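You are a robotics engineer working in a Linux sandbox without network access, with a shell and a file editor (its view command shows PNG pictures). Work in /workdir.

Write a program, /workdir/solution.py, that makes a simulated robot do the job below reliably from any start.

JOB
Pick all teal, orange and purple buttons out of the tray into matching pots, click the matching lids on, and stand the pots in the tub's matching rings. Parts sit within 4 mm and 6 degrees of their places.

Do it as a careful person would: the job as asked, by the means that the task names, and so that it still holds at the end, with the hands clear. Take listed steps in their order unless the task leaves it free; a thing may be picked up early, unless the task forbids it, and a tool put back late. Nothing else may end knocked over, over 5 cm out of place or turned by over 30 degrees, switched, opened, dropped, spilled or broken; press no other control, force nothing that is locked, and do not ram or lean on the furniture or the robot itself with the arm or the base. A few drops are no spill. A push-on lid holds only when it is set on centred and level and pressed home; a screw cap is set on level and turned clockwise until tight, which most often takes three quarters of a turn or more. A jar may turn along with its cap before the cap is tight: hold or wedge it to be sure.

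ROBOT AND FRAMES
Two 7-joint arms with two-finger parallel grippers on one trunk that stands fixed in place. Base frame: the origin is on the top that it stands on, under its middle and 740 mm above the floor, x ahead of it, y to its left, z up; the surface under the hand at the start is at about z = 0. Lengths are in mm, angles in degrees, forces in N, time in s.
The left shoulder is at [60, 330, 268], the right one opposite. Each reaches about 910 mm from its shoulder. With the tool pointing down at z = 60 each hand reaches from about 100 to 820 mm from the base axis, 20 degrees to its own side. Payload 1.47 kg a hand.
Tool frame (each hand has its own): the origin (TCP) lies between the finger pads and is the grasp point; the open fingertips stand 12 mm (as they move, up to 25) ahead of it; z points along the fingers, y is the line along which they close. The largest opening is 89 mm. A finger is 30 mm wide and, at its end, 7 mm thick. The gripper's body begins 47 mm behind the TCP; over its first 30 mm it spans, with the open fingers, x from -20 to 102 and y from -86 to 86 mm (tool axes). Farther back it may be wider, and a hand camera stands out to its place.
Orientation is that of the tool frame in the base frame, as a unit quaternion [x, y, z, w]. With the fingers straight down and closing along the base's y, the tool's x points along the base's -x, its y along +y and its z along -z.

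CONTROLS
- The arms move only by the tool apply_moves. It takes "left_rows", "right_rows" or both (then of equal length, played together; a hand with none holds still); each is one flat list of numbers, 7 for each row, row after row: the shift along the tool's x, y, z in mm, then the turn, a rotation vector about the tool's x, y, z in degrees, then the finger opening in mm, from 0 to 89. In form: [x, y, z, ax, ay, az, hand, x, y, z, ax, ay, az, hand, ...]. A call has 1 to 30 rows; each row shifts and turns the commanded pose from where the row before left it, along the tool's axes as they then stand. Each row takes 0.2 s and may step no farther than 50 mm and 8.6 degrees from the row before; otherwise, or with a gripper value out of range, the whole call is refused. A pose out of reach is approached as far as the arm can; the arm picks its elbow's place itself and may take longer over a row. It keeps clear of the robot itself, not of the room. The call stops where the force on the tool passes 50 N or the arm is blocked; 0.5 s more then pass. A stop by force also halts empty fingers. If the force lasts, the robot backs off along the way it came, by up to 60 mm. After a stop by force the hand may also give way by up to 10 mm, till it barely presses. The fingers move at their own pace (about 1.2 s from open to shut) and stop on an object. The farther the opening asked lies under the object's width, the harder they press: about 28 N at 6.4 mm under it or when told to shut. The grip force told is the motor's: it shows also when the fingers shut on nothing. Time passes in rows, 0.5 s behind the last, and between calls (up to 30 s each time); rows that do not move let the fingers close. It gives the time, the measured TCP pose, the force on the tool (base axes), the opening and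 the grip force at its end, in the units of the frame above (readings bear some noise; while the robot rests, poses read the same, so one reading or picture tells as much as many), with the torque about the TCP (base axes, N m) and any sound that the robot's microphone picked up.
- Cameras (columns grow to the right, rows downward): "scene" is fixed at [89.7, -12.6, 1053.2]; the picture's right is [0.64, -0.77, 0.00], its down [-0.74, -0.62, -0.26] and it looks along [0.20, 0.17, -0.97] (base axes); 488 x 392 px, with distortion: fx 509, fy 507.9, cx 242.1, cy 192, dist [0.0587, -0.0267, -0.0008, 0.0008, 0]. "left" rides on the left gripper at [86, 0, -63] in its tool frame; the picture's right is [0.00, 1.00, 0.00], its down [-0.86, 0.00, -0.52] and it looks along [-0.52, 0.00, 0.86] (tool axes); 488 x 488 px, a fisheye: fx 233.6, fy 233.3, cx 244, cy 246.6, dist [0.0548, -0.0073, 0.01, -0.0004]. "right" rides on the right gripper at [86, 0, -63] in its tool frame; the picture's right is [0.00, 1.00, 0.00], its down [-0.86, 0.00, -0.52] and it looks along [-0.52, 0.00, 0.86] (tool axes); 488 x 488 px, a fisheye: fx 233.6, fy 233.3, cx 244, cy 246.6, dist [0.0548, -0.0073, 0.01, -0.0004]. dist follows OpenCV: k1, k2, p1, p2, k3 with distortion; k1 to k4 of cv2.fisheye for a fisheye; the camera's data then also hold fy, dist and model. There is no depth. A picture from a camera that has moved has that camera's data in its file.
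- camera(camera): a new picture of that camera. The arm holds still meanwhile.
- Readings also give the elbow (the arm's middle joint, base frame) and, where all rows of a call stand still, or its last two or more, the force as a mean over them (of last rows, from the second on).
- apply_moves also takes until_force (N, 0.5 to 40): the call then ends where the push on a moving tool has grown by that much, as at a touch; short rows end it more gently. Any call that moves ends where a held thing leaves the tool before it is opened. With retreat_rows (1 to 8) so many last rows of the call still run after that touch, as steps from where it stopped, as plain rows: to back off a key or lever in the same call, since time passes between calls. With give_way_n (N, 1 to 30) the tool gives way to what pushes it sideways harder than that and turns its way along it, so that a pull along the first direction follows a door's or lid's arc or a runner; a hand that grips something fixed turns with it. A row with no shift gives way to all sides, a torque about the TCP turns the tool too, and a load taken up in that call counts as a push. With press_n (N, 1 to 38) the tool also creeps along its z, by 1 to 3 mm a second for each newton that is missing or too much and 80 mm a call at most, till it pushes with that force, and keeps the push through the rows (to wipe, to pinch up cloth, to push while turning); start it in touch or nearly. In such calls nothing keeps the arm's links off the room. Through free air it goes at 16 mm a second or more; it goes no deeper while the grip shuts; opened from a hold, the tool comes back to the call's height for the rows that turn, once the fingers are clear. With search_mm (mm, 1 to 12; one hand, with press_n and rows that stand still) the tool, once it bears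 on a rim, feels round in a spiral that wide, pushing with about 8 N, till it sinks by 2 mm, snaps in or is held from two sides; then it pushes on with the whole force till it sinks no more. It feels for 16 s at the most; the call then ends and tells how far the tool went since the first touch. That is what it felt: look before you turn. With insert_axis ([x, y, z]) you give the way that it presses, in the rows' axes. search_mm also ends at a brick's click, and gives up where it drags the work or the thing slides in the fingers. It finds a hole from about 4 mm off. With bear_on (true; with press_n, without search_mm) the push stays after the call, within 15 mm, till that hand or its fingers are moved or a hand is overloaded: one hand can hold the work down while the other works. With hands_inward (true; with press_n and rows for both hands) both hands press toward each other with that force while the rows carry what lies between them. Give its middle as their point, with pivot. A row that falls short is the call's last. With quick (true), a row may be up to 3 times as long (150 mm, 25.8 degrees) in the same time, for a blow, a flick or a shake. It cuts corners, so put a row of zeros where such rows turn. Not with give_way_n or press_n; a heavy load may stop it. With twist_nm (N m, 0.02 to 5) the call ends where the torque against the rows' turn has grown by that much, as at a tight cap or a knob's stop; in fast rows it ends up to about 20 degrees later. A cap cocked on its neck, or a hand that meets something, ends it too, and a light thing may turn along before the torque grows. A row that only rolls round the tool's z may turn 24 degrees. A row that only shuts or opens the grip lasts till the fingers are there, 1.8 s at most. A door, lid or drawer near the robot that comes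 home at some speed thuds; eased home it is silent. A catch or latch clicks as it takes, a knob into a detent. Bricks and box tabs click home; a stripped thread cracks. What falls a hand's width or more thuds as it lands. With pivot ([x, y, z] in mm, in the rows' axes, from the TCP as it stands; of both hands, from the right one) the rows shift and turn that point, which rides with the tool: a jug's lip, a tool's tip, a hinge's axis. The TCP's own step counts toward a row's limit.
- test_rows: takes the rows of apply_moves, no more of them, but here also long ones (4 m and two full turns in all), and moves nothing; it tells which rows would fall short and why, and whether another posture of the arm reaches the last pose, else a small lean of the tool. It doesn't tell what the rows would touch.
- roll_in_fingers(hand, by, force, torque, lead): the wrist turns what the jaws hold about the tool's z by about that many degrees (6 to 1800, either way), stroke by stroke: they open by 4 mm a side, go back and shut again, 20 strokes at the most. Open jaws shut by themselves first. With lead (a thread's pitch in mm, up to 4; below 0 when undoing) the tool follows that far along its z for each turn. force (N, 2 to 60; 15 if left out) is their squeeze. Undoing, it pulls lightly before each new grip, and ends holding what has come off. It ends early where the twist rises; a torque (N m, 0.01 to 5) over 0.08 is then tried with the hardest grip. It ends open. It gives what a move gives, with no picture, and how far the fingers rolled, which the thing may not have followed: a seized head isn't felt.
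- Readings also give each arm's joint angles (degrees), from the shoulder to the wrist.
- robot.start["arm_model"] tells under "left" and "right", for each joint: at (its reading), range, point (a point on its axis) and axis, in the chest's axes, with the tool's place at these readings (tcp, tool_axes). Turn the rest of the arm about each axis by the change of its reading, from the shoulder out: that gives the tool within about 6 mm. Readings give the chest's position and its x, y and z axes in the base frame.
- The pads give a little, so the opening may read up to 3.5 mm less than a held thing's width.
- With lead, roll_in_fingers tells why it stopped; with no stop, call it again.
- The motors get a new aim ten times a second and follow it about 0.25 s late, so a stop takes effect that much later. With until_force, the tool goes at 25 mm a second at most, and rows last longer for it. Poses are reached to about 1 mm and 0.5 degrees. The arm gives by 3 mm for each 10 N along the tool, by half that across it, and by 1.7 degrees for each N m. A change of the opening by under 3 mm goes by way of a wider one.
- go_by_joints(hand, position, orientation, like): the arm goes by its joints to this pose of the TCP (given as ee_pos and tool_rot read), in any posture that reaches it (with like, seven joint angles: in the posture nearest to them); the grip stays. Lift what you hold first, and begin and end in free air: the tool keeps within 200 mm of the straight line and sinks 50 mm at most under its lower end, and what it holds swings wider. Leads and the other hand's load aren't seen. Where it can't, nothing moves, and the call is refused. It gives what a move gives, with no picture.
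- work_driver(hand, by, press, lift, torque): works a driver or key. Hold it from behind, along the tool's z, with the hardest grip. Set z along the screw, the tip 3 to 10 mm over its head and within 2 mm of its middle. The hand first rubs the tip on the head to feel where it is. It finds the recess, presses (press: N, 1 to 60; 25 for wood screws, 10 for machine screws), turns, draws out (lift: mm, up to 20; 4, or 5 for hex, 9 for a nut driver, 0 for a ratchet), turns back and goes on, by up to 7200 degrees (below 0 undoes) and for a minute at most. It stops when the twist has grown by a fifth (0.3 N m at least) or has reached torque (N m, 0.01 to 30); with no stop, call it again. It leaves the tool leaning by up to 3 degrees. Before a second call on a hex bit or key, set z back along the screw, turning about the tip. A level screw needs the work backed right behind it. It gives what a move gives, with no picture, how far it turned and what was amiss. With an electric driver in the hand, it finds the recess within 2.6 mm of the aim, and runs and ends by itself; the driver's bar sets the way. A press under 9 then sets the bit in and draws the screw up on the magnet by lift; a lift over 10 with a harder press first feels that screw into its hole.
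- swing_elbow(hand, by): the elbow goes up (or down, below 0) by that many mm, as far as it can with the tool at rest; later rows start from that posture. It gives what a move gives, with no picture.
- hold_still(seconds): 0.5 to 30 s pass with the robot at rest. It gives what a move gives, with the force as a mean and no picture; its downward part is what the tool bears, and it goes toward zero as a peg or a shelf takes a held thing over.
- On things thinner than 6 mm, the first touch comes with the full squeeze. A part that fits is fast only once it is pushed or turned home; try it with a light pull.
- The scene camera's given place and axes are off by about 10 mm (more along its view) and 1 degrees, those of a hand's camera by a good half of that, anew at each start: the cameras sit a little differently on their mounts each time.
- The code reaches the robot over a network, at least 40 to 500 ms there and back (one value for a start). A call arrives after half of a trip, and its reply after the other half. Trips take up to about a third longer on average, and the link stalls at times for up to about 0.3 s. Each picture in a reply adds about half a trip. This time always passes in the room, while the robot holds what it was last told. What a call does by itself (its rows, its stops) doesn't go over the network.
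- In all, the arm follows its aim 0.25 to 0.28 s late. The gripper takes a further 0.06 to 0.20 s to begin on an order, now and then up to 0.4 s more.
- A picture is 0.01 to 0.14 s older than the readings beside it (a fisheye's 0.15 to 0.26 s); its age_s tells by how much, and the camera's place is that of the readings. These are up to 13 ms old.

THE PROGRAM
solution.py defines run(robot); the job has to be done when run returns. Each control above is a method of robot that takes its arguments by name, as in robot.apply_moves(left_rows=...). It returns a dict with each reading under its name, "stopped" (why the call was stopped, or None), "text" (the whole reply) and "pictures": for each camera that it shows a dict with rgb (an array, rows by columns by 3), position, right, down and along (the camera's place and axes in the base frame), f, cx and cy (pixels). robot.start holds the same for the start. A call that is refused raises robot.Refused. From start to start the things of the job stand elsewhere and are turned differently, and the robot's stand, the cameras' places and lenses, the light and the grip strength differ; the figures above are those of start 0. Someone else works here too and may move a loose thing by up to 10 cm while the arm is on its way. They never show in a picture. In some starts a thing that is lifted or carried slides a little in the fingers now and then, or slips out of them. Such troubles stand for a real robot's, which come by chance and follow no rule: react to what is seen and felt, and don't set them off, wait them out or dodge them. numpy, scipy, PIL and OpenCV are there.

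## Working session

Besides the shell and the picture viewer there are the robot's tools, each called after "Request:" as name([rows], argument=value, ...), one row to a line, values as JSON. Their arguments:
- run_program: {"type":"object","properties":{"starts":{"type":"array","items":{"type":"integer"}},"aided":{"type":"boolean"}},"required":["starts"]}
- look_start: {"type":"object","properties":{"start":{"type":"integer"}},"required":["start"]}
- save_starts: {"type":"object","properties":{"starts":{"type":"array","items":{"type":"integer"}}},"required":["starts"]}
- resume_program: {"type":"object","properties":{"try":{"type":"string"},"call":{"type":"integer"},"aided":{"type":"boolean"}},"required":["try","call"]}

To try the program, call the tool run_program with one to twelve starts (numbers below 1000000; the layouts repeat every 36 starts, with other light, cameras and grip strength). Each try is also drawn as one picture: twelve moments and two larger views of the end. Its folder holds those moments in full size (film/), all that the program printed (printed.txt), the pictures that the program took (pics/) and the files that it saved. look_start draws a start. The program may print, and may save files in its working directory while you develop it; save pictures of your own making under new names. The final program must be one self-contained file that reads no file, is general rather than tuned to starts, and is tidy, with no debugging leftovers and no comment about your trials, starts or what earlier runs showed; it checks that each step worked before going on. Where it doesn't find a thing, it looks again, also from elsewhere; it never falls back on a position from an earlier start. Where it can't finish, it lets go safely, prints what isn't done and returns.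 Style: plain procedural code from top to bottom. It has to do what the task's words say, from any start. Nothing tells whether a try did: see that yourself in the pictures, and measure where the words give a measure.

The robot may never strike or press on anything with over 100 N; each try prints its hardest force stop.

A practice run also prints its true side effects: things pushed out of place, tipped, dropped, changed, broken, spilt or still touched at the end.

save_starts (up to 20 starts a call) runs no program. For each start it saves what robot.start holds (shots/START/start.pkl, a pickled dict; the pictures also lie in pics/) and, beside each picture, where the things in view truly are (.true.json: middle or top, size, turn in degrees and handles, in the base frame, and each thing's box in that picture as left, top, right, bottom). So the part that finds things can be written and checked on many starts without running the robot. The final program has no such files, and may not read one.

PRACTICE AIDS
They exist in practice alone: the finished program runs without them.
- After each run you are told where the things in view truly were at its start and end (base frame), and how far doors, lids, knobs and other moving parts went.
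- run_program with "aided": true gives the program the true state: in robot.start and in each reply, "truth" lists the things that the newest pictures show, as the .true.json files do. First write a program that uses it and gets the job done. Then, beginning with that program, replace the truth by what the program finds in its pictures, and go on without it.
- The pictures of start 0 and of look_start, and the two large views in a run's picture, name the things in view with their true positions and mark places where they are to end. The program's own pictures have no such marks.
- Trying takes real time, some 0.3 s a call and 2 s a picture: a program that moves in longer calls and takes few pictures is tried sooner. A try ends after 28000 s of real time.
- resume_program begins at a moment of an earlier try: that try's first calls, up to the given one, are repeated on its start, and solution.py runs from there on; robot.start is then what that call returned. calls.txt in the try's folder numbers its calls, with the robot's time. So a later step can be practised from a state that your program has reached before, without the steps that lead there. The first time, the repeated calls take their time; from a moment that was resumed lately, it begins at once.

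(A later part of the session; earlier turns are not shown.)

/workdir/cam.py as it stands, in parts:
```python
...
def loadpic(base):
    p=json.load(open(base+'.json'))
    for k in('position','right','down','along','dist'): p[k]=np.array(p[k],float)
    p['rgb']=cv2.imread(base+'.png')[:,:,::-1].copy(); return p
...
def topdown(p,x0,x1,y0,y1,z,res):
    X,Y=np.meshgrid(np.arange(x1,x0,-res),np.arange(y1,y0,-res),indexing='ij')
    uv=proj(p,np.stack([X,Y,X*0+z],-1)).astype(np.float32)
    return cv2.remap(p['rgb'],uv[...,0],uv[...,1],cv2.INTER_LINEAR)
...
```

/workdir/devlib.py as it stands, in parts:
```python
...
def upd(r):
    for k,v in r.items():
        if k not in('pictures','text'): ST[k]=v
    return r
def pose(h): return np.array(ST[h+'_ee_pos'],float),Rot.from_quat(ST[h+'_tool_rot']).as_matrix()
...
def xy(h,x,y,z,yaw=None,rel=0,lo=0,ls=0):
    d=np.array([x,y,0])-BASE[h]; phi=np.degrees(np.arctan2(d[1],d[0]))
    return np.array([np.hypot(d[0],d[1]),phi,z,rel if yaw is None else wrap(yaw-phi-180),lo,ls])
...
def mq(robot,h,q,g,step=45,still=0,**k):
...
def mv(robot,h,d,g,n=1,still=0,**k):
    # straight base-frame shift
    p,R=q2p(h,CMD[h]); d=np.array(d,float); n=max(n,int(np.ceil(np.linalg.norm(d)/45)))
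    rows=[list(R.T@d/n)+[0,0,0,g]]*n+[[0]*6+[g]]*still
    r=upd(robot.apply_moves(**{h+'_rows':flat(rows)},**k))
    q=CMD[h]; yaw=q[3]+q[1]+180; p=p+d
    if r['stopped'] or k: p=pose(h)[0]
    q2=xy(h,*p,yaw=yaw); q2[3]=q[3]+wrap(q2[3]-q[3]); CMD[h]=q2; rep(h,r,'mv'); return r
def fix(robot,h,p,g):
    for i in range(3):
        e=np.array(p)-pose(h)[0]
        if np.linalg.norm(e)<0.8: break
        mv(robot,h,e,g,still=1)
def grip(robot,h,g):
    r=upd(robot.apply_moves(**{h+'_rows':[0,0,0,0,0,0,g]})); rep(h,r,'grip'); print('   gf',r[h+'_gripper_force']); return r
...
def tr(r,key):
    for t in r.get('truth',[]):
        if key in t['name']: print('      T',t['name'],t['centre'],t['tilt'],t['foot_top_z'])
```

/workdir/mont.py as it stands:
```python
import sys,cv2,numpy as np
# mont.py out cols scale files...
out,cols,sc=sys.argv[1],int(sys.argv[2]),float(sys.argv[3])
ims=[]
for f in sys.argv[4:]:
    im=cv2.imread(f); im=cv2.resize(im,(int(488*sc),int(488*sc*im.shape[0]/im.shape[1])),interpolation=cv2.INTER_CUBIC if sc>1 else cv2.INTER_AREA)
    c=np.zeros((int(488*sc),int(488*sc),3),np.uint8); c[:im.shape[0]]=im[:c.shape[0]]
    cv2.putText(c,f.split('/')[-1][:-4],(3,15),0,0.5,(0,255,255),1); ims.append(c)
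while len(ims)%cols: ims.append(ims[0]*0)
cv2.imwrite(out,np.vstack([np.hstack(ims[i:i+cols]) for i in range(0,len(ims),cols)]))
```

```bash
cd /workdir; cut -c1-170 runs/010_start0/log.txt | grep -v '^ *T ' | head -70; cat runs/010_start0/printed.txt | tail -5;  python mont.py tmp/m.png 4 1 $(ls runs/010_start0/pics/0*_left.png | grep -v 000_ | sort)
```

```text
mq l [406 485 330] err [0.9 1.1 1.1] [ 0.  0. -0.] w 88.8 Fz -0.2 t 1.0 [-42, -19, 15, 119, 5, 80, 151] [31, 283, 559]
home l [406 485 330] err [ 0.  -0.4 -0.4] [0.  0.  0.2] w 88.8 Fz -0.6 t 2.8 [-24, -19, 0, 119, 0, 79, 109] [18, 310, 563]
mq r [ 436 -102  330] err [ 0.8 -0.7 -1.8] [-0.1 -0.1 -0. ] w 88.8 Fz -0.1 t 4.4 [-2, -9, 30, 108, 4, 78, -152] [60, -305, 562]
home r [ 436 -102  330] err [-0.4 -0.2  0. ] [ 0.1 -0.1  0.2] w 88.8 Fz -0.5 t 6.2 [31, -7, 0, 108, 0, 79, -109] [70, -321, 565]
home r [ 488 -367  380] err [ 0.2  1.4 -0.1] [ 0.2  0.2 -0.3] w 88.8 Fz -0.5 t 8.8 [-4, -8, 0, 101, 0, 87, -60] [68, -332, 568]
mq r [ 359 -356  400] err [-0.7 -1.2  0.3] [0.1 0.3 0. ] w 88.8 Fz 0.7 t 12.1 [-12, -32, 4, 118, 2, 94, -3] [-52, -298, 542]
mq l [284 -91 110] err [ 0.8 -1.2  0.9] [ 0.1 -0.1 -0.1] w 33.9 Fz 0.0 t 18.1 [25, 13, 37, 124, -11, 45, 8] [146, 255, 544]
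mv l [284 -91  55] err [ 2.1 -0.1 -1. ] [ 0.1  0.1 -0.1] w 33.9 Fz 0.4 t 19.4 [28, 20, 33, 126, -18, 37, 13] [170, 231, 527]
mv l [282 -91  56] err [ 1.7  0.4 -0.7] [ 0.1  0.1 -0.1] w 33.9 Fz 0.5 t 20.5 [28, 20, 33, 126, -18, 37, 13] [174, 238, 530]
mv l [282 -91  27] err [ 1.2  0.5 -0.1] [ 0.1  0.1 -0.1] w 33.9 Fz -0.2 t 22.1 [30, 24, 31, 126, -22, 34, 16] [186, 224, 517]
grip l [282 -91  27] err [1.2 0.6 0. ] [ 0.1  0.1 -0.1] w 18.7 Fz -0.9 t 23.6 [30, 24, 31, 126, -22, 34, 16] [186, 224, 517]
   gf 27.9
mv l [282 -91 107] err [-0.3 -1.5  1.2] [-0.   0.2 -0.1] w 18.7 Fz -0.3 t 25.0 [25, 13, 37, 124, -11, 44, 8] [142, 253, 540]
mq l [371 332 106] err [-1.  -0.6 -0.1] [ 0.   0.  -0.1] w 18.7 Fz 0.8 t 28.4 [-7, -19, 7, 158, 3, 40, -2] [11, 317, 562]
mv l [371 332  72] err [-0.3 -1.4 -0.4] [ 0.  0. -0.] w 18.7 Fz 0.5 t 29.5 [-7, -13, 7, 160, 3, 32, -2] [43, 320, 563]
mv l [372 333  71] err [-0.2  0.  -0.5] [ 0.   0.  -0.1] w 18.7 Fz 0.2 t 30.6 [-7, -12, 7, 160, 3, 32, -2] [45, 321, 563]
mv l [372 332  72] err [-0.2 -0.3 -0.7] [ 0.  0. -0.] w 18.7 Fz -0.2 t 31.7 [-7, -12, 7, 160, 3, 32, -2] [45, 321, 563]
grip l [372 332  72] err [-0.2 -0.2 -0.7] [ 0.   0.  -0.1] w 33.5 Fz 0.0 t 33.3 [-7, -12, 7, 160, 3, 32, -2] [45, 321, 563]
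   gf 0.1
mv l [372 332 122] err [-1.9  1.1 -1.2] [ 0.   0.  -0.1] w 33.5 Fz -0.5 t 34.6 [-7, -22, 6, 157, 3, 44, -2] [0, 316, 559]
mq l [182 132 110] err [0.1 0.  0.7] [ 0.3  0.2 -0.1] w 33.5 Fz 0.3 t 37.4 [37, -44, 25, 171, 22, 51, -15] [-89, 419, 512]
mv l [182 132  55] err [ 0.9  2.4 -1. ] [ 0.1  0.1 -0.2] w 33.5 Fz -0.6 t 38.7 [37, -30, 28, 175, 25, 34, -16] [-42, 373, 547]
mv l [181 130  56] err [ 0.5  0.8 -0.5] [ 0.1  0.1 -0.2] w 33.5 Fz 0.2 t 39.9 [37, -30, 29, 174, 25, 34, -16] [-42, 373, 547]
mv l [182 131  56] err [ 0.1  0.9 -0.3] [ 0.1  0.1 -0.2] w 33.5 Fz -0.2 t 41.0 [37, -30, 28, 175, 25, 34, -16] [-39, 376, 542]
mv l [182 131  27] err [-1.2  1.5 -0.3] [-0.   0.2 -0.2] w 33.5 Fz -0.4 t 42.6 [36, -20, 30, 176, 26, 23, -16] [-2, 342, 558]
grip l [182 131  27] err [-1.2  1.6 -0.3] [-0.   0.2 -0.2] w 18.7 Fz -0.5 t 44.1 [36, -20, 30, 176, 26, 23, -16] [-2, 342, 558]
   gf 28.0
mv l [182 131 107] err [-0.8  1.2 -3.1] [-0.   0.2 -0.2] w 18.7 Fz 0.5 t 45.5 [37, -43, 25, 172, 22, 50, -15] [-83, 412, 513]
mq l [352 331 106] err [-3.3 -2.8 -0.1] [ 0.   0.  -0.1] w 18.7 Fz -0.3 t 48.2 [-7, -24, 8, 162, 5, 41, -3] [-11, 313, 556]
mv l [352 331  72] err [-0.7 -0.3  1.6] [-0.1 -0.  -0.1] w 18.7 Fz 0.5 t 49.3 [-8, -17, 8, 164, 4, 33, -3] [20, 317, 562]
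mv l [353 332  69] err [-0.8 -1.   0.8] [-0.1 -0.  -0.1] w 18.7 Fz -0.4 t 50.4 [-8, -16, 8, 164, 4, 32, -3] [28, 317, 565]
mv l [353 332  70] err [-0.2 -0.9 -0.2] [-0.1 -0.  -0.1] w 18.7 Fz -0.6 t 51.5 [-8, -16, 8, 163, 4, 32, -3] [24, 316, 564]
mv l [353 332  71] err [-0.4 -0.1 -0.1] [-0.1 -0.  -0.1] w 18.7 Fz 0.6 t 52.7 [-8, -17, 8, 164, 4, 32, -3] [24, 317, 562]
grip l [353 332  71] err [-0.4 -0.2 -0.2] [-0.1 -0.  -0.1] w 34.3 Fz 0.0 t 54.3 [-8, -17, 8, 164, 4, 32, -3] [24, 317, 562]
   gf 0.1
mv l [353 332 121] err [-0.3  0.1  0.7] [-0.1 -0.  -0.1] w 34.3 Fz -0.6 t 55.6 [-9, -26, 9, 160, 6, 45, -4] [-21, 308, 552]
mq l [121 108 110] err [-1.4  0.1  2.5] [ 0.1 -0.1 -0.2] w 34.3 Fz -0.3 t 59.0 [49, -46, 30, 171, 26, 54, -19] [-79, 452, 502]
mv l [121 108  55] err [-0.9 -1.   5.4] [ 0.1 -0.1 -0.2] w 34.3 Fz 0.4 t 60.3 [49, -33, 35, 174, 30, 38, -19] [-44, 403, 536]
mv l [122 109  50] err [-1.6 -0.8  4.5] [ 0.2  0.  -0.2] w 34.3 Fz -0.4 t 61.5 [49, -31, 35, 175, 31, 35, -19] [-41, 398, 537]
mv l [123 109  50] err [-1.4  0.2  3.6] [ 0.2  0.  -0.2] w 34.3 Fz 0.3 t 62.6 [49, -31, 35, 175, 31, 35, -20] [-40, 398, 540]
mv l [122 108  51] err [-1.3  1.2  2.7] [ 0.2  0.  -0.2] w 34.3 Fz 0.5 t 63.8 [49, -31, 35, 175, 31, 35, -20] [-40, 398, 540]
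mv l [122 108  24] err [-0.1 -0.6  0.9] [ 0.1 -0.1 -0.2] w 34.3 Fz 0.1 t 65.4 [47, -20, 38, 175, 31, 24, -20] [-7, 356, 558]
grip l [122 108  24] err [-0.4 -0.9  1.4] [ 0.   0.  -0.2] w 18.6 Fz 2.3 t 66.9 [47, -20, 37, 175, 31, 24, -20] [-8, 357, 556]
   gf 28.1
mv l [122 108 104] err [2.8 3.  3.3] [ 0.1 -0.1 -0.2] w 18.6 Fz 0.6 t 68.5 [49, -45, 29, 171, 26, 53, -20] [-75, 446, 505]
mq l [353 312 106] err [-0.8  0.4 -1.2] [0.2 0.1 0.1] w 18.6 Fz -0.3 t 71.3 [-6, -23, 10, 162, 6, 41, -4] [-7, 313, 557]
mv l [353 312  72] err [-4.  -0.3 -1.6] [ 0.  0. -0.] w 18.6 Fz -0.3 t 72.4 [-6, -17, 10, 164, 6, 33, -4] [23, 316, 564]
mv l [357 313  73] err [-1.6  0.8 -2. ] [ 0.  0. -0.] w 18.6 Fz -0.3 t 73.5 [-6, -16, 10, 163, 5, 32, -4] [28, 319, 564]
mv l [354 312  73] err [-1.5 -0.2 -1.3] [ 0.  0. -0.] w 18.6 Fz -0.1 t 74.6 [-6, -16, 10, 163, 5, 33, -4] [23, 313, 561]
mv l [354 313  72] err [-0.4 -0.8 -0.7] [ 0.  0. -0.] w 18.6 Fz -0.6 t 75.7 [-6, -16, 10, 163, 5, 33, -4] [22, 313, 562]
grip l [354 313  72] err [-0.4 -0.8 -0.7] [ 0.  0. -0.] w 34.0 Fz 0.3 t 77.3 [-6, -16, 10, 163, 5, 33, -4] [22, 313, 562]
   gf 0.0
mv l [354 313 122] err [ 1.8  2.2 -0.9] [ 0.  0. -0.] w 34.0 Fz 0.1 t 78.6 [-6, -25, 9, 160, 5, 45, -4] [-15, 313, 551]
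mq l [527 433 110] err [1.4 0.9 0.9] [ 0.  -0.3 -0.2] w 34.0 Fz 0.5 t 81.6 [-15, 11, 3, 123, 0, 45, 0] [163, 356, 545]
mv l [527 433  55] err [1.5 2.  3. ] [ 0.  -0.1 -0.2] w 34.0 Fz -0.1 t 83.7 [-15, 17, 2, 125, -1, 37, 1] [191, 363, 531]
mv l [526 431  52] err [1.2 0.8 0.8] [ 0.  -0.1 -0.2] w 34.0 Fz 0.1 t 84.8 [-15, 17, 3, 126, -1, 36, 1] [192, 363, 530]
mv l [526 432  54] err [2.  0.7 0.9] [ 0.  -0.1 -0.2] w 34.0 Fz 0.0 t 86.0 [-15, 17, 2, 126, -1, 36, 1] [192, 363, 530]
mv l [525 432  54] err [ 0.6  1.4 -0.1] [ 0.  -0.1 -0.2] w 34.0 Fz -0.1 t 87.1 [-15, 17, 2, 126, -1, 36, 1] [194, 362, 534]
mv l [525 432  27] err [-1.5 -0.6 -1.2] [ 0.  -0.1 -0.2] w 34.0 Fz 0.6 t 88.7 [-15, 20, 2, 127, -1, 31, 1] [210, 369, 521]
grip l [525 432  27] err [-1.6 -0.7 -1.3] [ 0.  -0.1 -0.2] w 18.3 Fz 0.1 t 90.2 [-15, 20, 2, 127, -1, 31, 1] [210, 369, 521]
   gf 27.7
mv l [525 432 107] err [ 0.5 -0.6 -2.2] [ 0.  -0.2 -0.2] w 18.3 Fz 0.2 t 91.6 [-15, 11, 2, 125, 0, 43, 0] [163, 356, 544]
mq l [372 313 106] err [ 1.8 -1.   2.8] [-0.2  0.  -0.3] w 18.3 Fz 0.8 t 94.3 [-7, -19, 11, 157, 6, 41, -4] [14, 314, 559]
mv l [372 313  72] err [ 0.7 -0.9 -0.7] [-0.2  0.  -0.3] w 18.3 Fz 0.3 t 96.2 [-8, -12, 12, 159, 5, 32, -3] [47, 317, 563]
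mv l [371 313  72] err [ 0.5 -0.2 -0.1] [-0.2  0.  -0.3] w 18.3 Fz 0.4 t 97.3 [-8, -13, 12, 160, 5, 32, -3] [44, 315, 568]
mv l [371 313  71] err [ 0.2  0.3 -0.6] [-0.2  0.  -0.3] w 18.3 Fz -0.9 t 98.5 [-8, -12, 12, 160, 5, 32, -3] [47, 316, 562]
grip l [371 313  71] err [ 0.2  0.3 -0.5] [-0.2  0.  -0.3] w 34.1 Fz -0.5 t 100.1 [-8, -12, 12, 160, 5, 32, -3] [47, 316, 562]
   gf 0.0
mv l [371 313 121] err [0.5 2.1 0.3] [-0.2  0.  -0.4] w 34.1 Fz -0.3 t 101.4 [-7, -21, 10, 157, 6, 44, -4] [-1, 312, 561]
```

View /workdir/tmp/m.png

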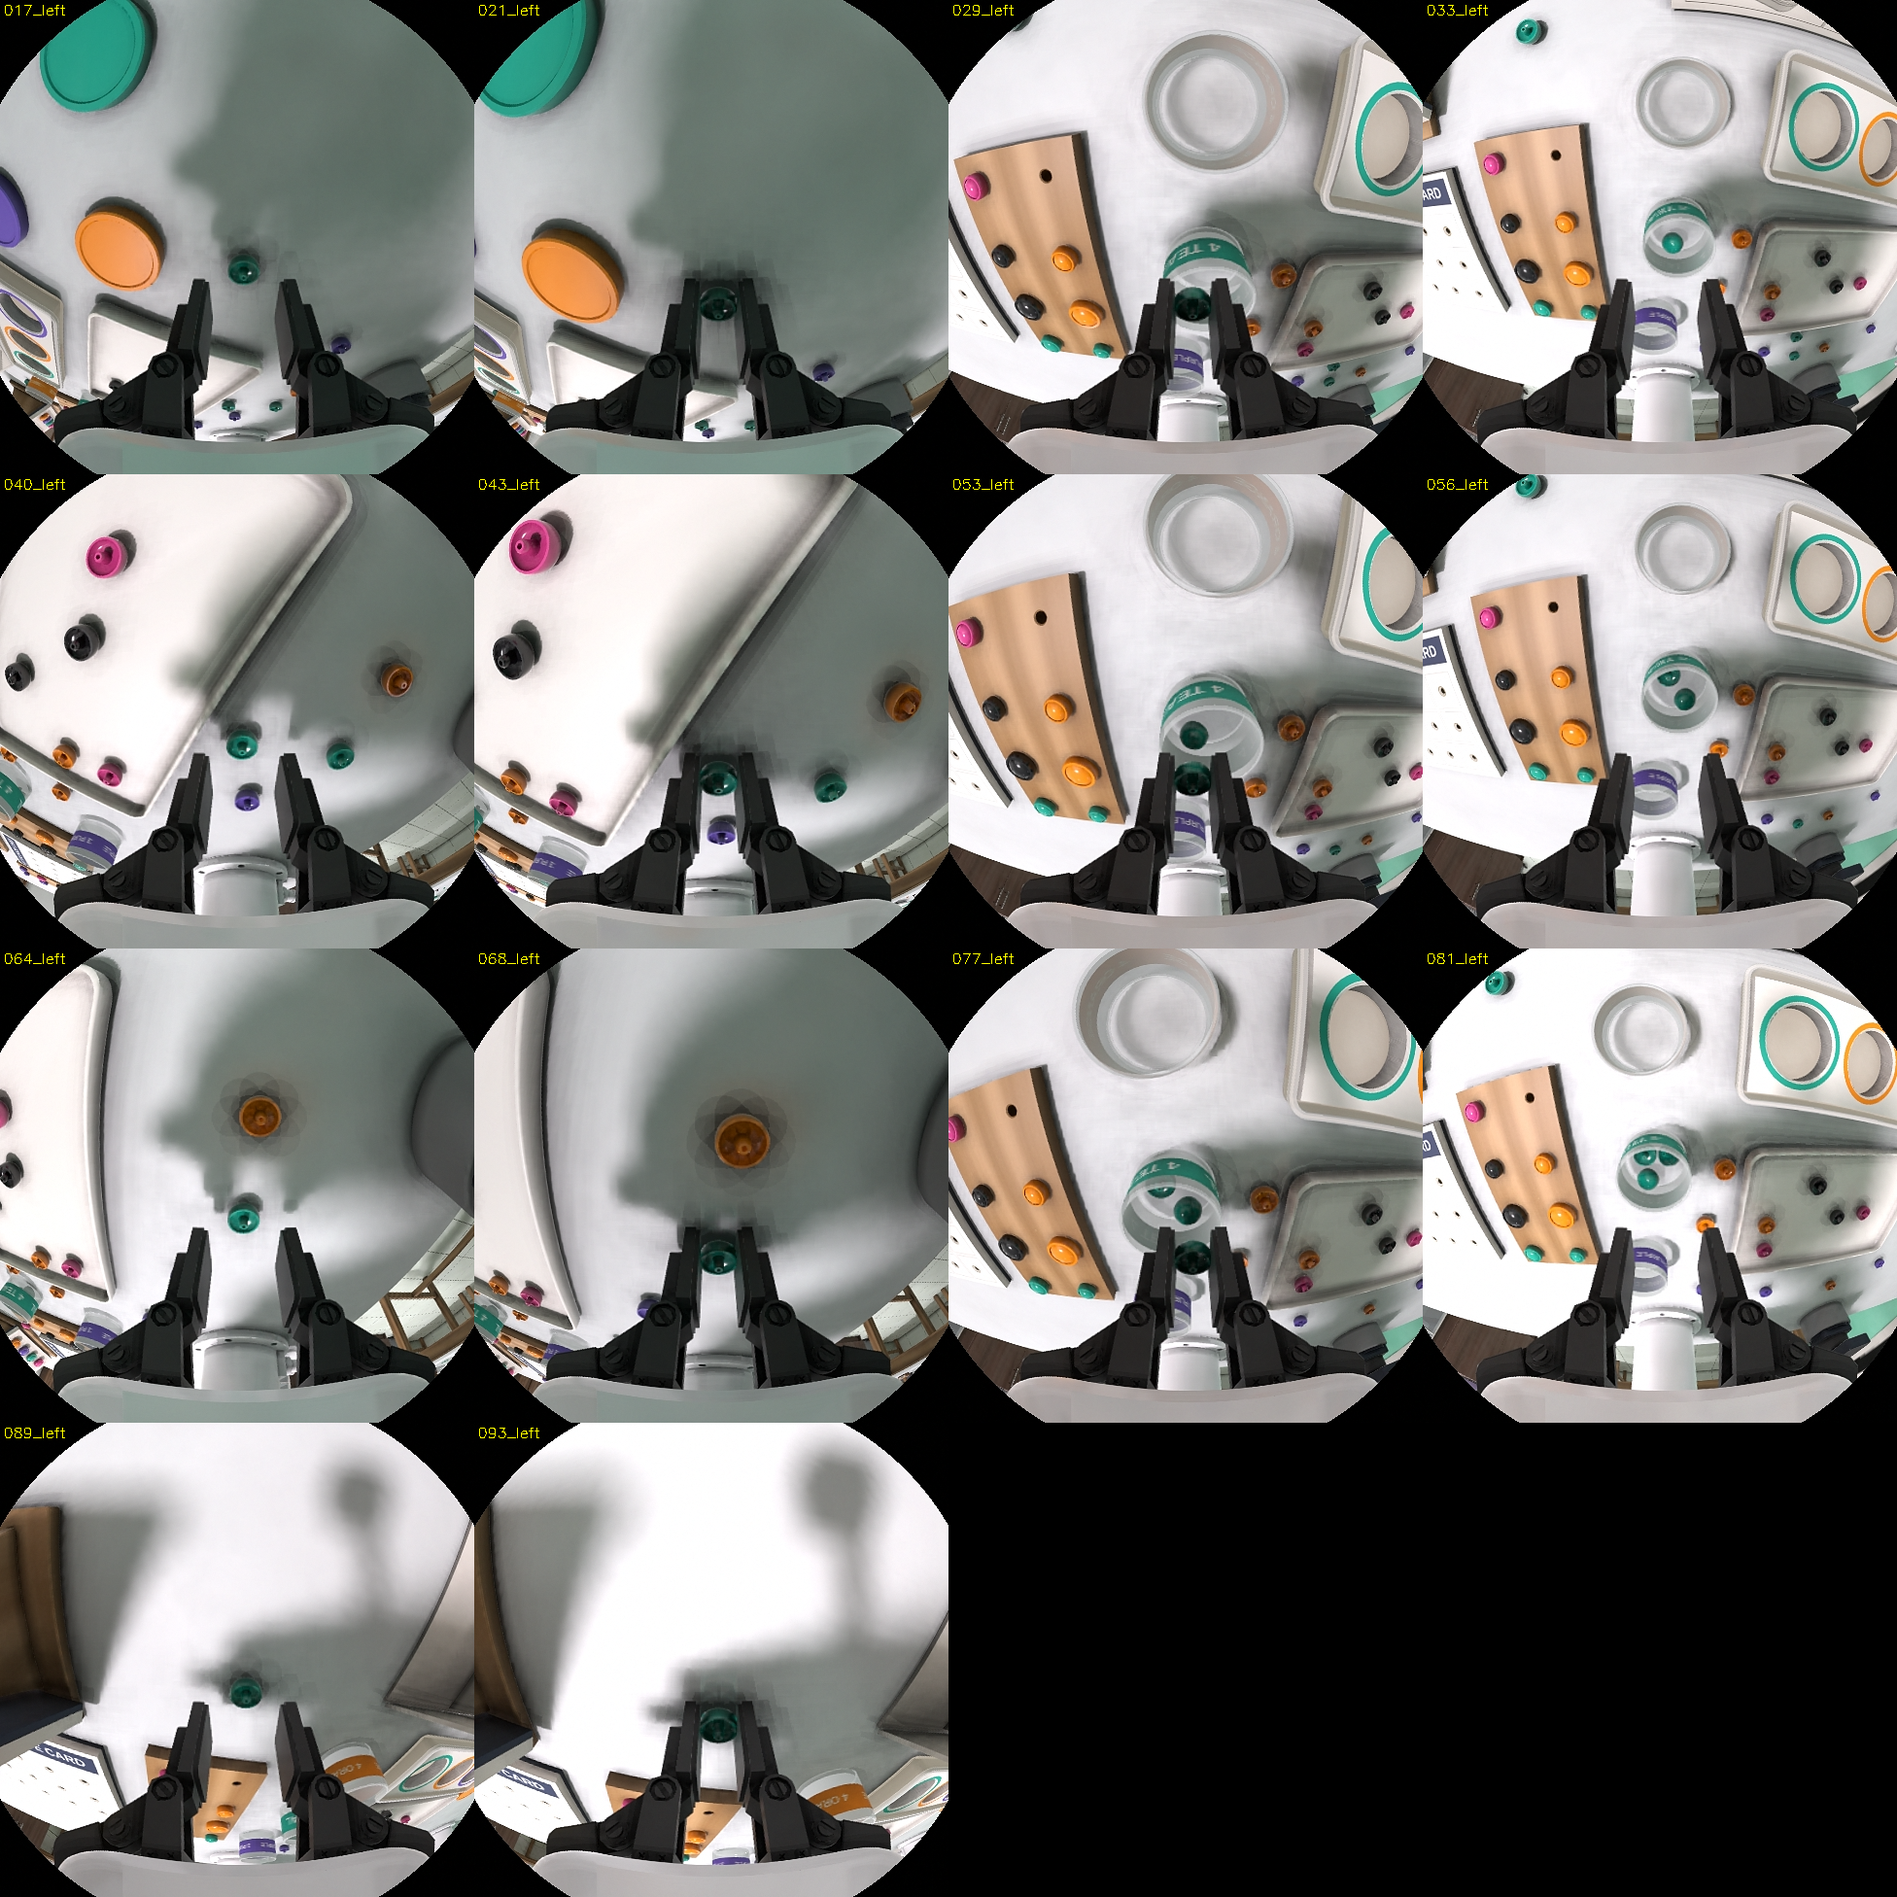

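```bash
cd /workdir; cat >> devlib.py <<'EOF'
def resume(robot):
    upd(robot.start)
    for h in('left','right'):
        p,R=pose(h); yaw=np.degrees(np.arctan2(-R[1,0],-R[0,0])); CMD[h]=xy(h,*p,yaw=yaw)
EOF
cat > exp2.py <<'EOF'
sys.stdout=open('log.txt','w')
def run(robot):
    resume(robot); h='left'
    pot=np.array([363,323.]); b=(405,-165)
    mq(robot,h,xy(h,*b,110,rel=0),80); r=robot.camera(camera=h); tr(r,'lid')
    mv(robot,h,[0,0,-55],80,still=1); fix(robot,h,[*b,55],80); robot.camera(camera=h)
    mv(robot,h,[0,0,23-pose(h)[0][2]],80,n=2,still=1); fix(robot,h,[*b,23],80)
    grip(robot,h,0); r=robot.camera(camera=h); tr(r,'lid')
    mv(robot,h,[0,0,80],0); r=robot.camera(camera=h); tr(r,'lid')
    mq(robot,h,xy(h,*pot,106,rel=0),0);  robot.camera(camera=h)
    mv(robot,h,[0,0,-34],0,still=1); fix(robot,h,[*pot,72],0); r=robot.camera(camera=h); tr(r,'teal s'); tr(r,'teal b')
    for F in (3,5,10,10,10):
        mv(robot,h,[0,0,-14 if F==3 else -8],0,n=8,until_force=F); r=robot.camera(camera=h); tr(r,'teal s'); tr(r,'teal b')
    grip(robot,h,80); mv(robot,h,[0,0,50],80,still=1); r=robot.camera(camera=h); tr(r,'teal')
    sys.stdout.flush()
EOF
cat devlib.py exp2.py > solution.py
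```

```text
(no output)
```

Request:
resume_program(try="010_start0", call=88, aided=true)

```text
start 0: the program ran to its end; ended at 140 s after 33 calls; force stops 0; side effects: none; picture: runs/011_start0/film.png
truly, at the start (base frame, mm): order tub middle [453.0, 138.0, 12.0], turned -94.0 degrees; teal button pot middle [362.0, 322.0, 21.0], turned 1.0 degrees; teal coat button middle [527.0, 433.0, 7.0], turned 89.0 degrees; teal coat button middle [284.0, -91.0, 7.0], turned 112.0 degrees; teal coat button middle [182.0, 132.0, 7.0], turned -171.0 degrees; teal coat button middle [121.0, 108.0, 7.0], turned 119.0 degrees; orange button pot middle [461.0, 324.0, 21.0], turned -89.0 degrees; orange coat button middle [287.0, 213.0, 11.0], turned 65.0 degrees; orange coat button middle [292.0, 277.0, 7.0], turned 124.0 degrees; orange coat button middle [353.0, 263.0, 7.0], turned -101.0 degrees; orange coat button middle [131.0, 48.0, 7.0], turned -24.0 degrees; purple button pot middle [245.0, 345.0, 21.0], turned -68.0 degrees; purple coat button middle [150.0, 176.0, 7.0], turned 168.0 degrees; purple coat button middle [175.0, 272.0, 7.0], turned -152.0 degrees; purple coat button middle [161.0, -53.0, 7.0], turned 8.0 degrees; teal snap lid middle [405.0, -165.0, 5.0], turned 141.0 degrees
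truly, at the end (base frame, mm): order tub middle [453.0, 138.0, 12.0], turned -94.0 degrees; teal button pot middle [364.0, 324.0, 21.0], turned 1.0 degrees; orange button pot middle [461.0, 324.0, 21.0], turned -89.0 degrees; orange coat button middle [288.0, 213.0, 11.0], turned 65.0 degrees; orange coat button middle [292.0, 277.0, 7.0], turned 124.0 degrees; orange coat button middle [353.0, 263.0, 7.0], turned -101.0 degrees; orange coat button middle [131.0, 48.0, 7.0], turned -24.0 degrees; purple button pot middle [245.0, 345.0, 21.0], turned -68.0 degrees; purple coat button middle [150.0, 176.0, 7.0], turned 168.0 degrees; purple coat button middle [175.0, 272.0, 7.0], turned -152.0 degrees; purple coat button middle [161.0, -53.0, 7.0], turned 8.0 degrees; teal snap lid middle [364.0, 324.0, 40.0], turned -166.0 degrees; orange snap lid middle [358.0, -63.0, 5.0], turned 161.0 degrees; purple snap lid middle [465.0, -44.0, 5.0], turned -80.0 degrees; small orange button middle [373.0, 416.0, 14.0], turned 90.0 degrees; large orange button middle [317.0, 416.0, 14.0], turned 90.0 degrees
```

```bash
cd /workdir; cut -c1-250 runs/011_start0/log.txt | head -90; python mont.py tmp/m.png 4 1 $(ls runs/011_start0/pics/*_left.png | grep -v 000_ | sort); ls runs/011_start0/pics | head -40
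```

```text
mq l [ 405 -165  110] err [-3.9 -0.5  1.8] [-0.1  0.1  0.3] w 79.0 Fz -0.4 t 106.2 [31, 35, 29, 92, -19, 57, 12] [221, 199, 481]
      T teal snap lid [405.0, -165.0, 5.0] 0 [0.0, 11.0]
mv l [ 405 -165   55] err [-4.  -2.8  2.3] [-0.1  0.1  0.3] w 79.0 Fz -0.4 t 108.6 [33, 40, 27, 93, -22, 51, 13] [236, 184, 459]
mv l [ 409 -162   53] err [-3.2 -1.2  1.1] [-0.1  0.1  0.2] w 79.0 Fz 0.0 t 109.7 [32, 40, 27, 93, -22, 51, 13] [237, 188, 459]
mv l [ 408 -164   54] err [-4.  -1.7  1. ] [-0.1  0.1  0.3] w 79.0 Fz -0.1 t 110.8 [33, 40, 27, 93, -22, 51, 13] [236, 185, 457]
mv l [ 409 -163   54] err [-3.9 -1.4  0.9] [-0.   0.2  0.2] w 79.0 Fz 0.0 t 111.9 [32, 40, 27, 93, -22, 51, 13] [237, 187, 459]
mv l [ 409 -163   22] err [-4.8 -1.4 -0.6] [-0.1  0.1  0.3] w 79.0 Fz 0.0 t 113.6 [32, 44, 27, 93, -25, 48, 15] [248, 181, 444]
mv l [ 410 -164   24] err [-4.9 -1.7 -0.7] [-0.1  0.1  0.3] w 79.0 Fz -0.8 t 114.7 [32, 44, 27, 93, -25, 48, 15] [248, 181, 444]
grip l [ 410 -164   24] err [-4.1 -1.  -0.7] [-0.2 -0.   0.2] w 58.2 Fz 0.7 t 116.7 [32, 44, 27, 93, -25, 48, 15] [248, 181, 444]
   gf 27.5
      T teal snap lid [405.0, -164.0, 5.0] 0 [0.0, 11.0]
mv l [ 410 -164  104] err [-7.6 -3.1 -0.7] [-0.1 -0.1  0.3] w 58.2 Fz -1.8 t 118.1 [31, 36, 30, 91, -21, 57, 12] [226, 196, 476]
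      T teal snap lid [403.0, -167.0, 87.0] 0 [82.0, 93.0]
mq l [363 323 106] err [-0.1 -2.3 -1. ] [ 0.1 -0.1  0.3] w 58.2 Fz -0.4 t 122.5 [-7, -21, 10, 160, 5, 41, -3] [6, 313, 559]
mv l [363 323  72] err [-2.8 -2.7  0.3] [ 0.1 -0.1  0.3] w 58.2 Fz 0.8 t 123.9 [-7, -15, 10, 162, 5, 33, -3] [32, 317, 562]
mv l [366 326  72] err [-2.6 -2.6  0.6] [ 0.1 -0.1  0.3] w 58.2 Fz 0.3 t 125.0 [-8, -14, 10, 161, 4, 33, -3] [35, 318, 562]
      T teal snap lid [363.0, 323.0, 55.0] 0 [49.0, 60.0]
      T teal button pot [363.0, 323.0, 21.0] 0 [0.0, 42.0]
mv l [365 324  64] err [-0.  0. -0.] [ 0.1 -0.1  0.4] w 58.2 Fz 0.7 t 127.2 [-8, -13, 10, 161, 4, 31, -3] [44, 317, 564]
     ["stopped in row 6 (left hand): the force on the tool changed by as much as was asked; the commanded pose now lies on the row's line, as far along as the tool got"]
      T teal snap lid [364.0, 324.0, 47.0] 0 [41.0, 52.0]
      T teal button pot [363.0, 323.0, 21.0] 0 [0.0, 42.0]
mv l [365 324  64] err [0. 0. 0.] [ 0.1 -0.1  0.4] w 58.2 Fz 0.2 t 129.1 [-8, -12, 10, 161, 4, 31, -3] [46, 319, 562]
     ["stopped in row 5 (left hand): the force on the tool changed by as much as was asked; the commanded pose now lies on the row's line, as far along as the tool got"]
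      T teal snap lid [364.0, 324.0, 46.0] 1 [41.0, 52.0]
      T teal button pot [363.0, 323.0, 21.0] 0 [0.0, 42.0]
mv l [365 324  63] err [0. 0. 0.] [ 0.1 -0.1  0.4] w 58.2 Fz 0.4 t 131.4 [-8, -12, 10, 161, 4, 30, -3] [45, 318, 565]
     ["stopped in row 7 (left hand): the force on the tool changed by as much as was asked; the commanded pose now lies on the row's line, as far along as the tool got"]
      T teal snap lid [364.0, 324.0, 45.0] 3 [38.0, 52.0]
      T teal button pot [364.0, 324.0, 21.0] 0 [0.0, 42.0]
mv l [364 324  59] err [0. 0. 0.] [0.2 0.2 0.3] w 58.2 Fz 0.2 t 134.3 [-8, -11, 10, 162, 4, 29, -3] [52, 318, 568]
     ['heard: snap', "stopped in row 8 (left hand): the force on the tool changed by as much as was asked; the commanded pose now lies on the row's line, as far along as the tool got"]
      T teal snap lid [364.0, 324.0, 41.0] 2 [35.0, 47.0]
      T teal button pot [364.0, 324.0, 22.0] 2 [0.0, 44.0]
mv l [364 324  59] err [0. 0. 0.] [0.  0.1 0.2] w 58.2 Fz 1.8 t 136.3 [-8, -11, 10, 162, 4, 29, -3] [52, 318, 568]
     ["stopped in row 5 (left hand): the force on the tool changed by as much as was asked; the commanded pose now lies on the row's line, as far along as the tool got"]
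      T teal snap lid [364.0, 324.0, 41.0] 1 [35.0, 47.0]
      T teal button pot [364.0, 324.0, 22.0] 1 [0.0, 43.0]
grip l [364 324  59] err [0.2 0.  0. ] [0.  0.1 0.2] w 79.2 Fz -0.5 t 137.9 [-8, -11, 10, 162, 4, 29, -3] [54, 317, 566]
   gf 0.0
mv l [364 324 109] err [-2.  -0.2 -1.7] [0.  0.1 0.2] w 79.2 Fz 0.4 t 139.2 [-7, -21, 9, 160, 5, 41, -4] [0, 315, 560]
      T teal button pot [364.0, 324.0, 21.0] 0 [0.0, 42.0]
      T teal coat button [377.0, 315.0, 13.0] 90 [1.0, 24.0]
      T teal coat button [350.0, 331.0, 10.0] 149 [-2.0, 23.0]
      T teal coat button [371.0, 336.0, 10.0] 0 [3.0, 18.0]
      T teal coat button [360.0, 309.0, 10.0] 0 [3.0, 18.0]
      T teal snap lid [364.0, 324.0, 40.0] 0 [35.0, 46.0]
106_left.json
106_left.png
109_left.json
109_left.png
115_left.json
115_left.png
120_left.json
120_left.png
122_left.json
122_left.png
126_left.json
126_left.png
129_left.json
129_left.png
131_left.json
131_left.png
134_left.json
134_left.png
136_left.json
136_left.png
138_left.json
138_left.png
141_left.json
141_left.png
144_left.json
144_left.png
```

View /workdir/tmp/m.png

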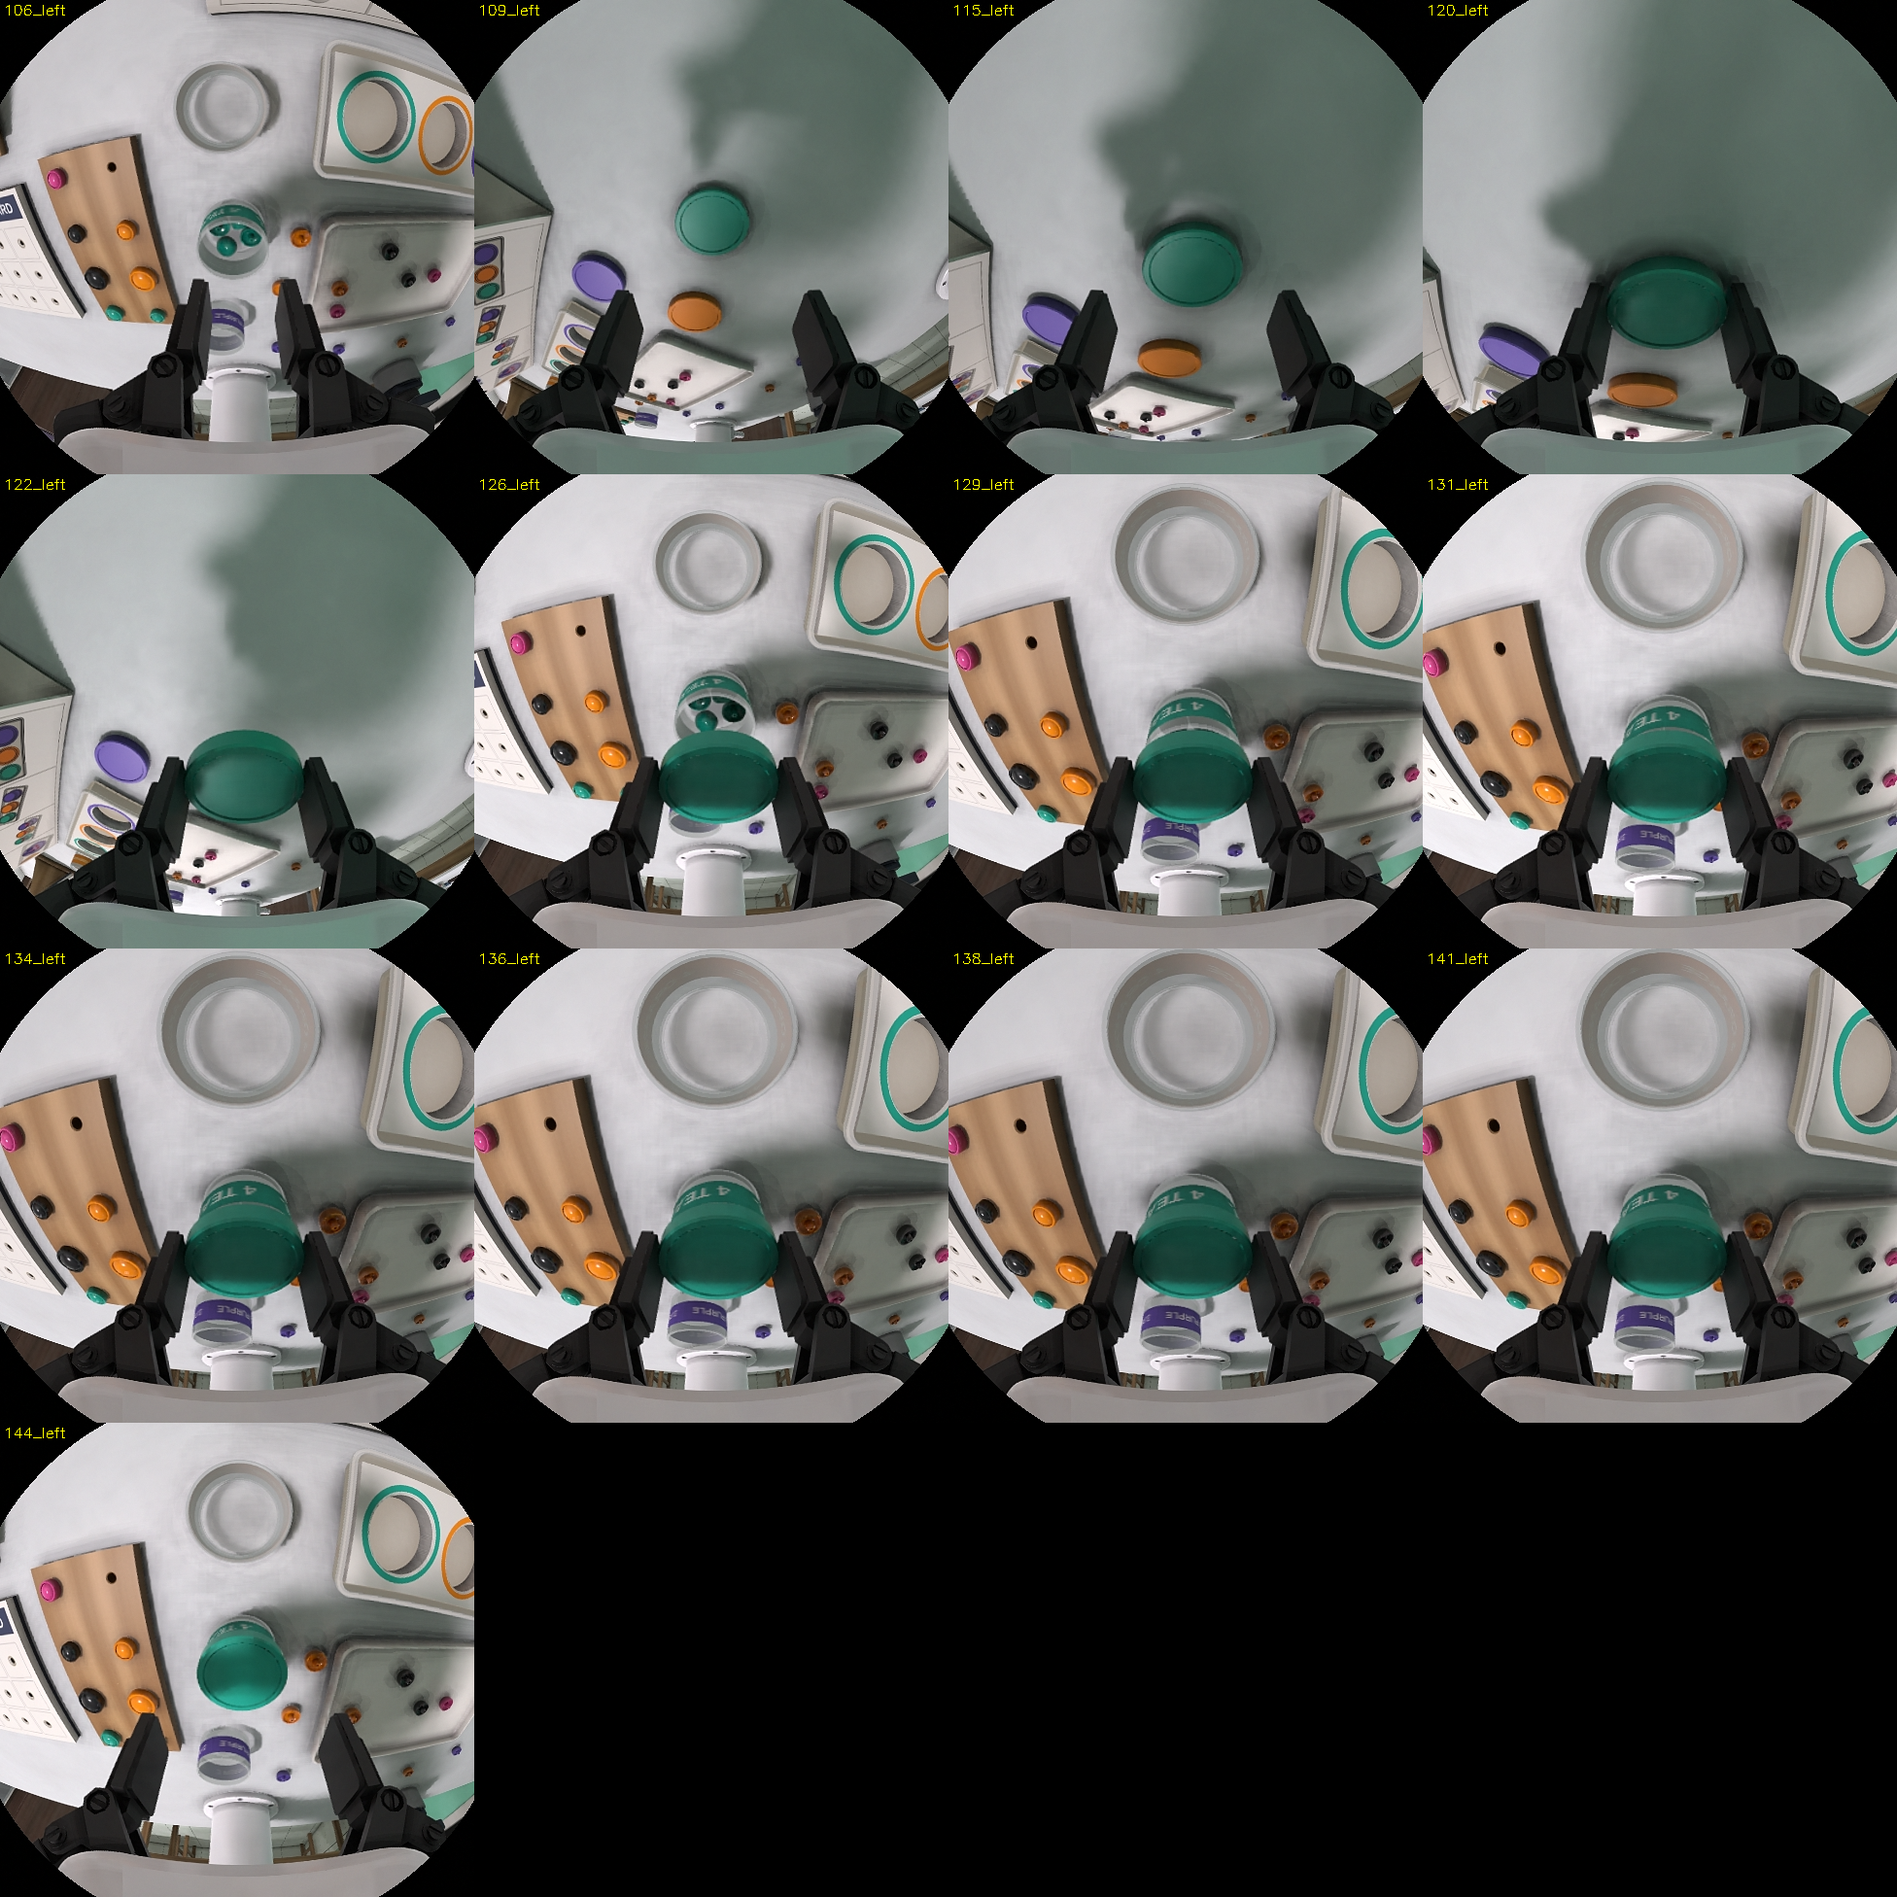

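```bash
cd /workdir; cat runs/011_start0/calls.txt | sed -n '86,125p' | tr '\n' ';'; cat > tmp/a.py <<'EOF'
import sys; sys.path.insert(0,'/workdir')
from cam import *
p=loadpic('runs/011_start0/pics/106_left')
a=topdown(p,400,520,140,260,24,0.2)
p=loadpic('runs/011_start0/pics/141_left')
b=topdown(p,400,520,264,384,42,0.2)
p=loadpic('runs/011_start0/pics/141_left')
c=topdown(p,400,520,264,384,0,0.2)
im=np.hstack([a,b,c])[:,:,::-1].copy()
for i in range(0,1800,50): cv2.line(im,(i,0),(i,8),(0,0,255)); 
cv2.imwrite('tmp/m.png',im)
EOF
python tmp/a.py
```

```text
86 100.1 s apply_moves;87 101.4 s apply_moves;88 101.6 s camera;89 101.9 s test_rows;90 106.2 s apply_moves;91 106.4 s camera;92 108.6 s apply_moves;93 109.7 s apply_moves;94 110.8 s apply_moves;95 111.9 s apply_moves;96 112.1 s camera;97 113.6 s apply_moves;98 114.7 s apply_moves;99 116.7 s apply_moves;100 116.9 s camera;101 118.1 s apply_moves;102 118.3 s camera;103 118.7 s test_rows;104 122.5 s apply_moves;105 122.7 s camera;106 123.9 s apply_moves;107 125.0 s apply_moves;108 125.2 s camera;109 127.2 s apply_moves;110 127.4 s camera;111 129.1 s apply_moves;112 129.3 s camera;113 131.4 s apply_moves;114 131.6 s camera;115 134.3 s apply_moves;116 134.5 s camera;117 136.3 s apply_moves;118 136.5 s camera;119 137.9 s apply_moves;120 139.2 s apply_moves;121 139.4 s camera;
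```

View /workdir/tmp/m.png

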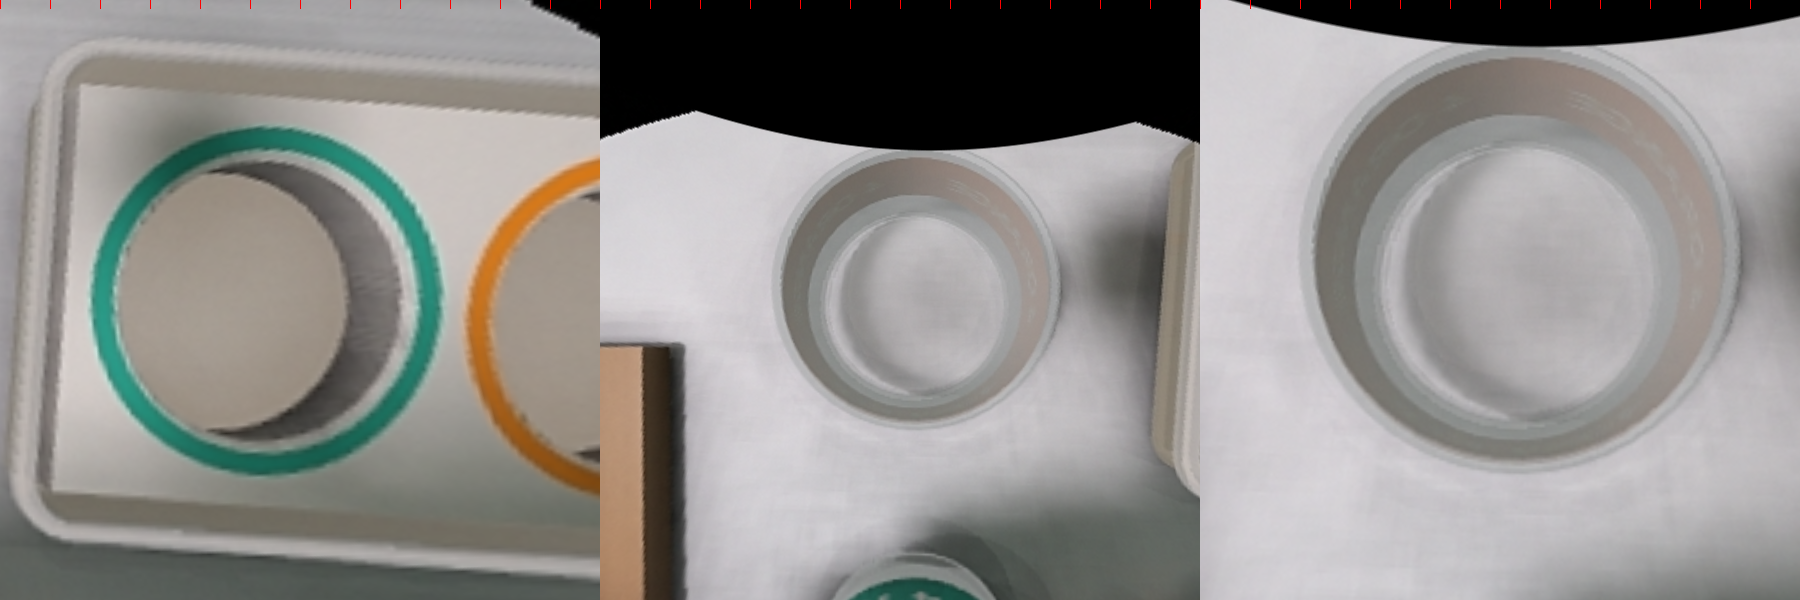

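```bash
cd /workdir; cat >> devlib.py <<'EOF'
def where(robot,h,key):
    r=robot.camera(camera=h)
    for t in r['truth']:
        if key in t['name']: return np.array(t['centre']),t
    return None,None
def snd(r): return [l for l in r['text'].split('\n') if not l.startswith(('left_','right_','chest','time_s')) and 'joints allow' not in l]
EOF
cat > exp3.py <<'EOF'
sys.stdout=open('log.txt','w')
def run(robot):
    resume(robot); h='left'
    pot=np.array([363,323.])
    for off in [(0,5),(0,4),(0,3),(0,2.3),(0,1.6)]:
        print('=== off',off)
        fix(robot,h,[*(pot+off),70],0)
        r=mv(robot,h,[0,0,-14],0,n=10,until_force=14); 
        print(r['left_force'],r['left_torque'])
        q=robot.camera(camera=h); tr(q,'teal s'); tr(q,'teal b')
        if 'snap' in r['text']: break
        mv(robot,h,[0,0,70-pose(h)[0][2]],0,still=1)
        q=robot.camera(camera=h); tr(q,'teal s'); tr(q,'teal b')
        for t in q['truth']:
            if t['name']=='teal button pot': pot=np.array(t['centre'][:2])
    sys.stdout.flush()
EOF
cat devlib.py exp3.py > solution.py
```

```text
(no output)
```

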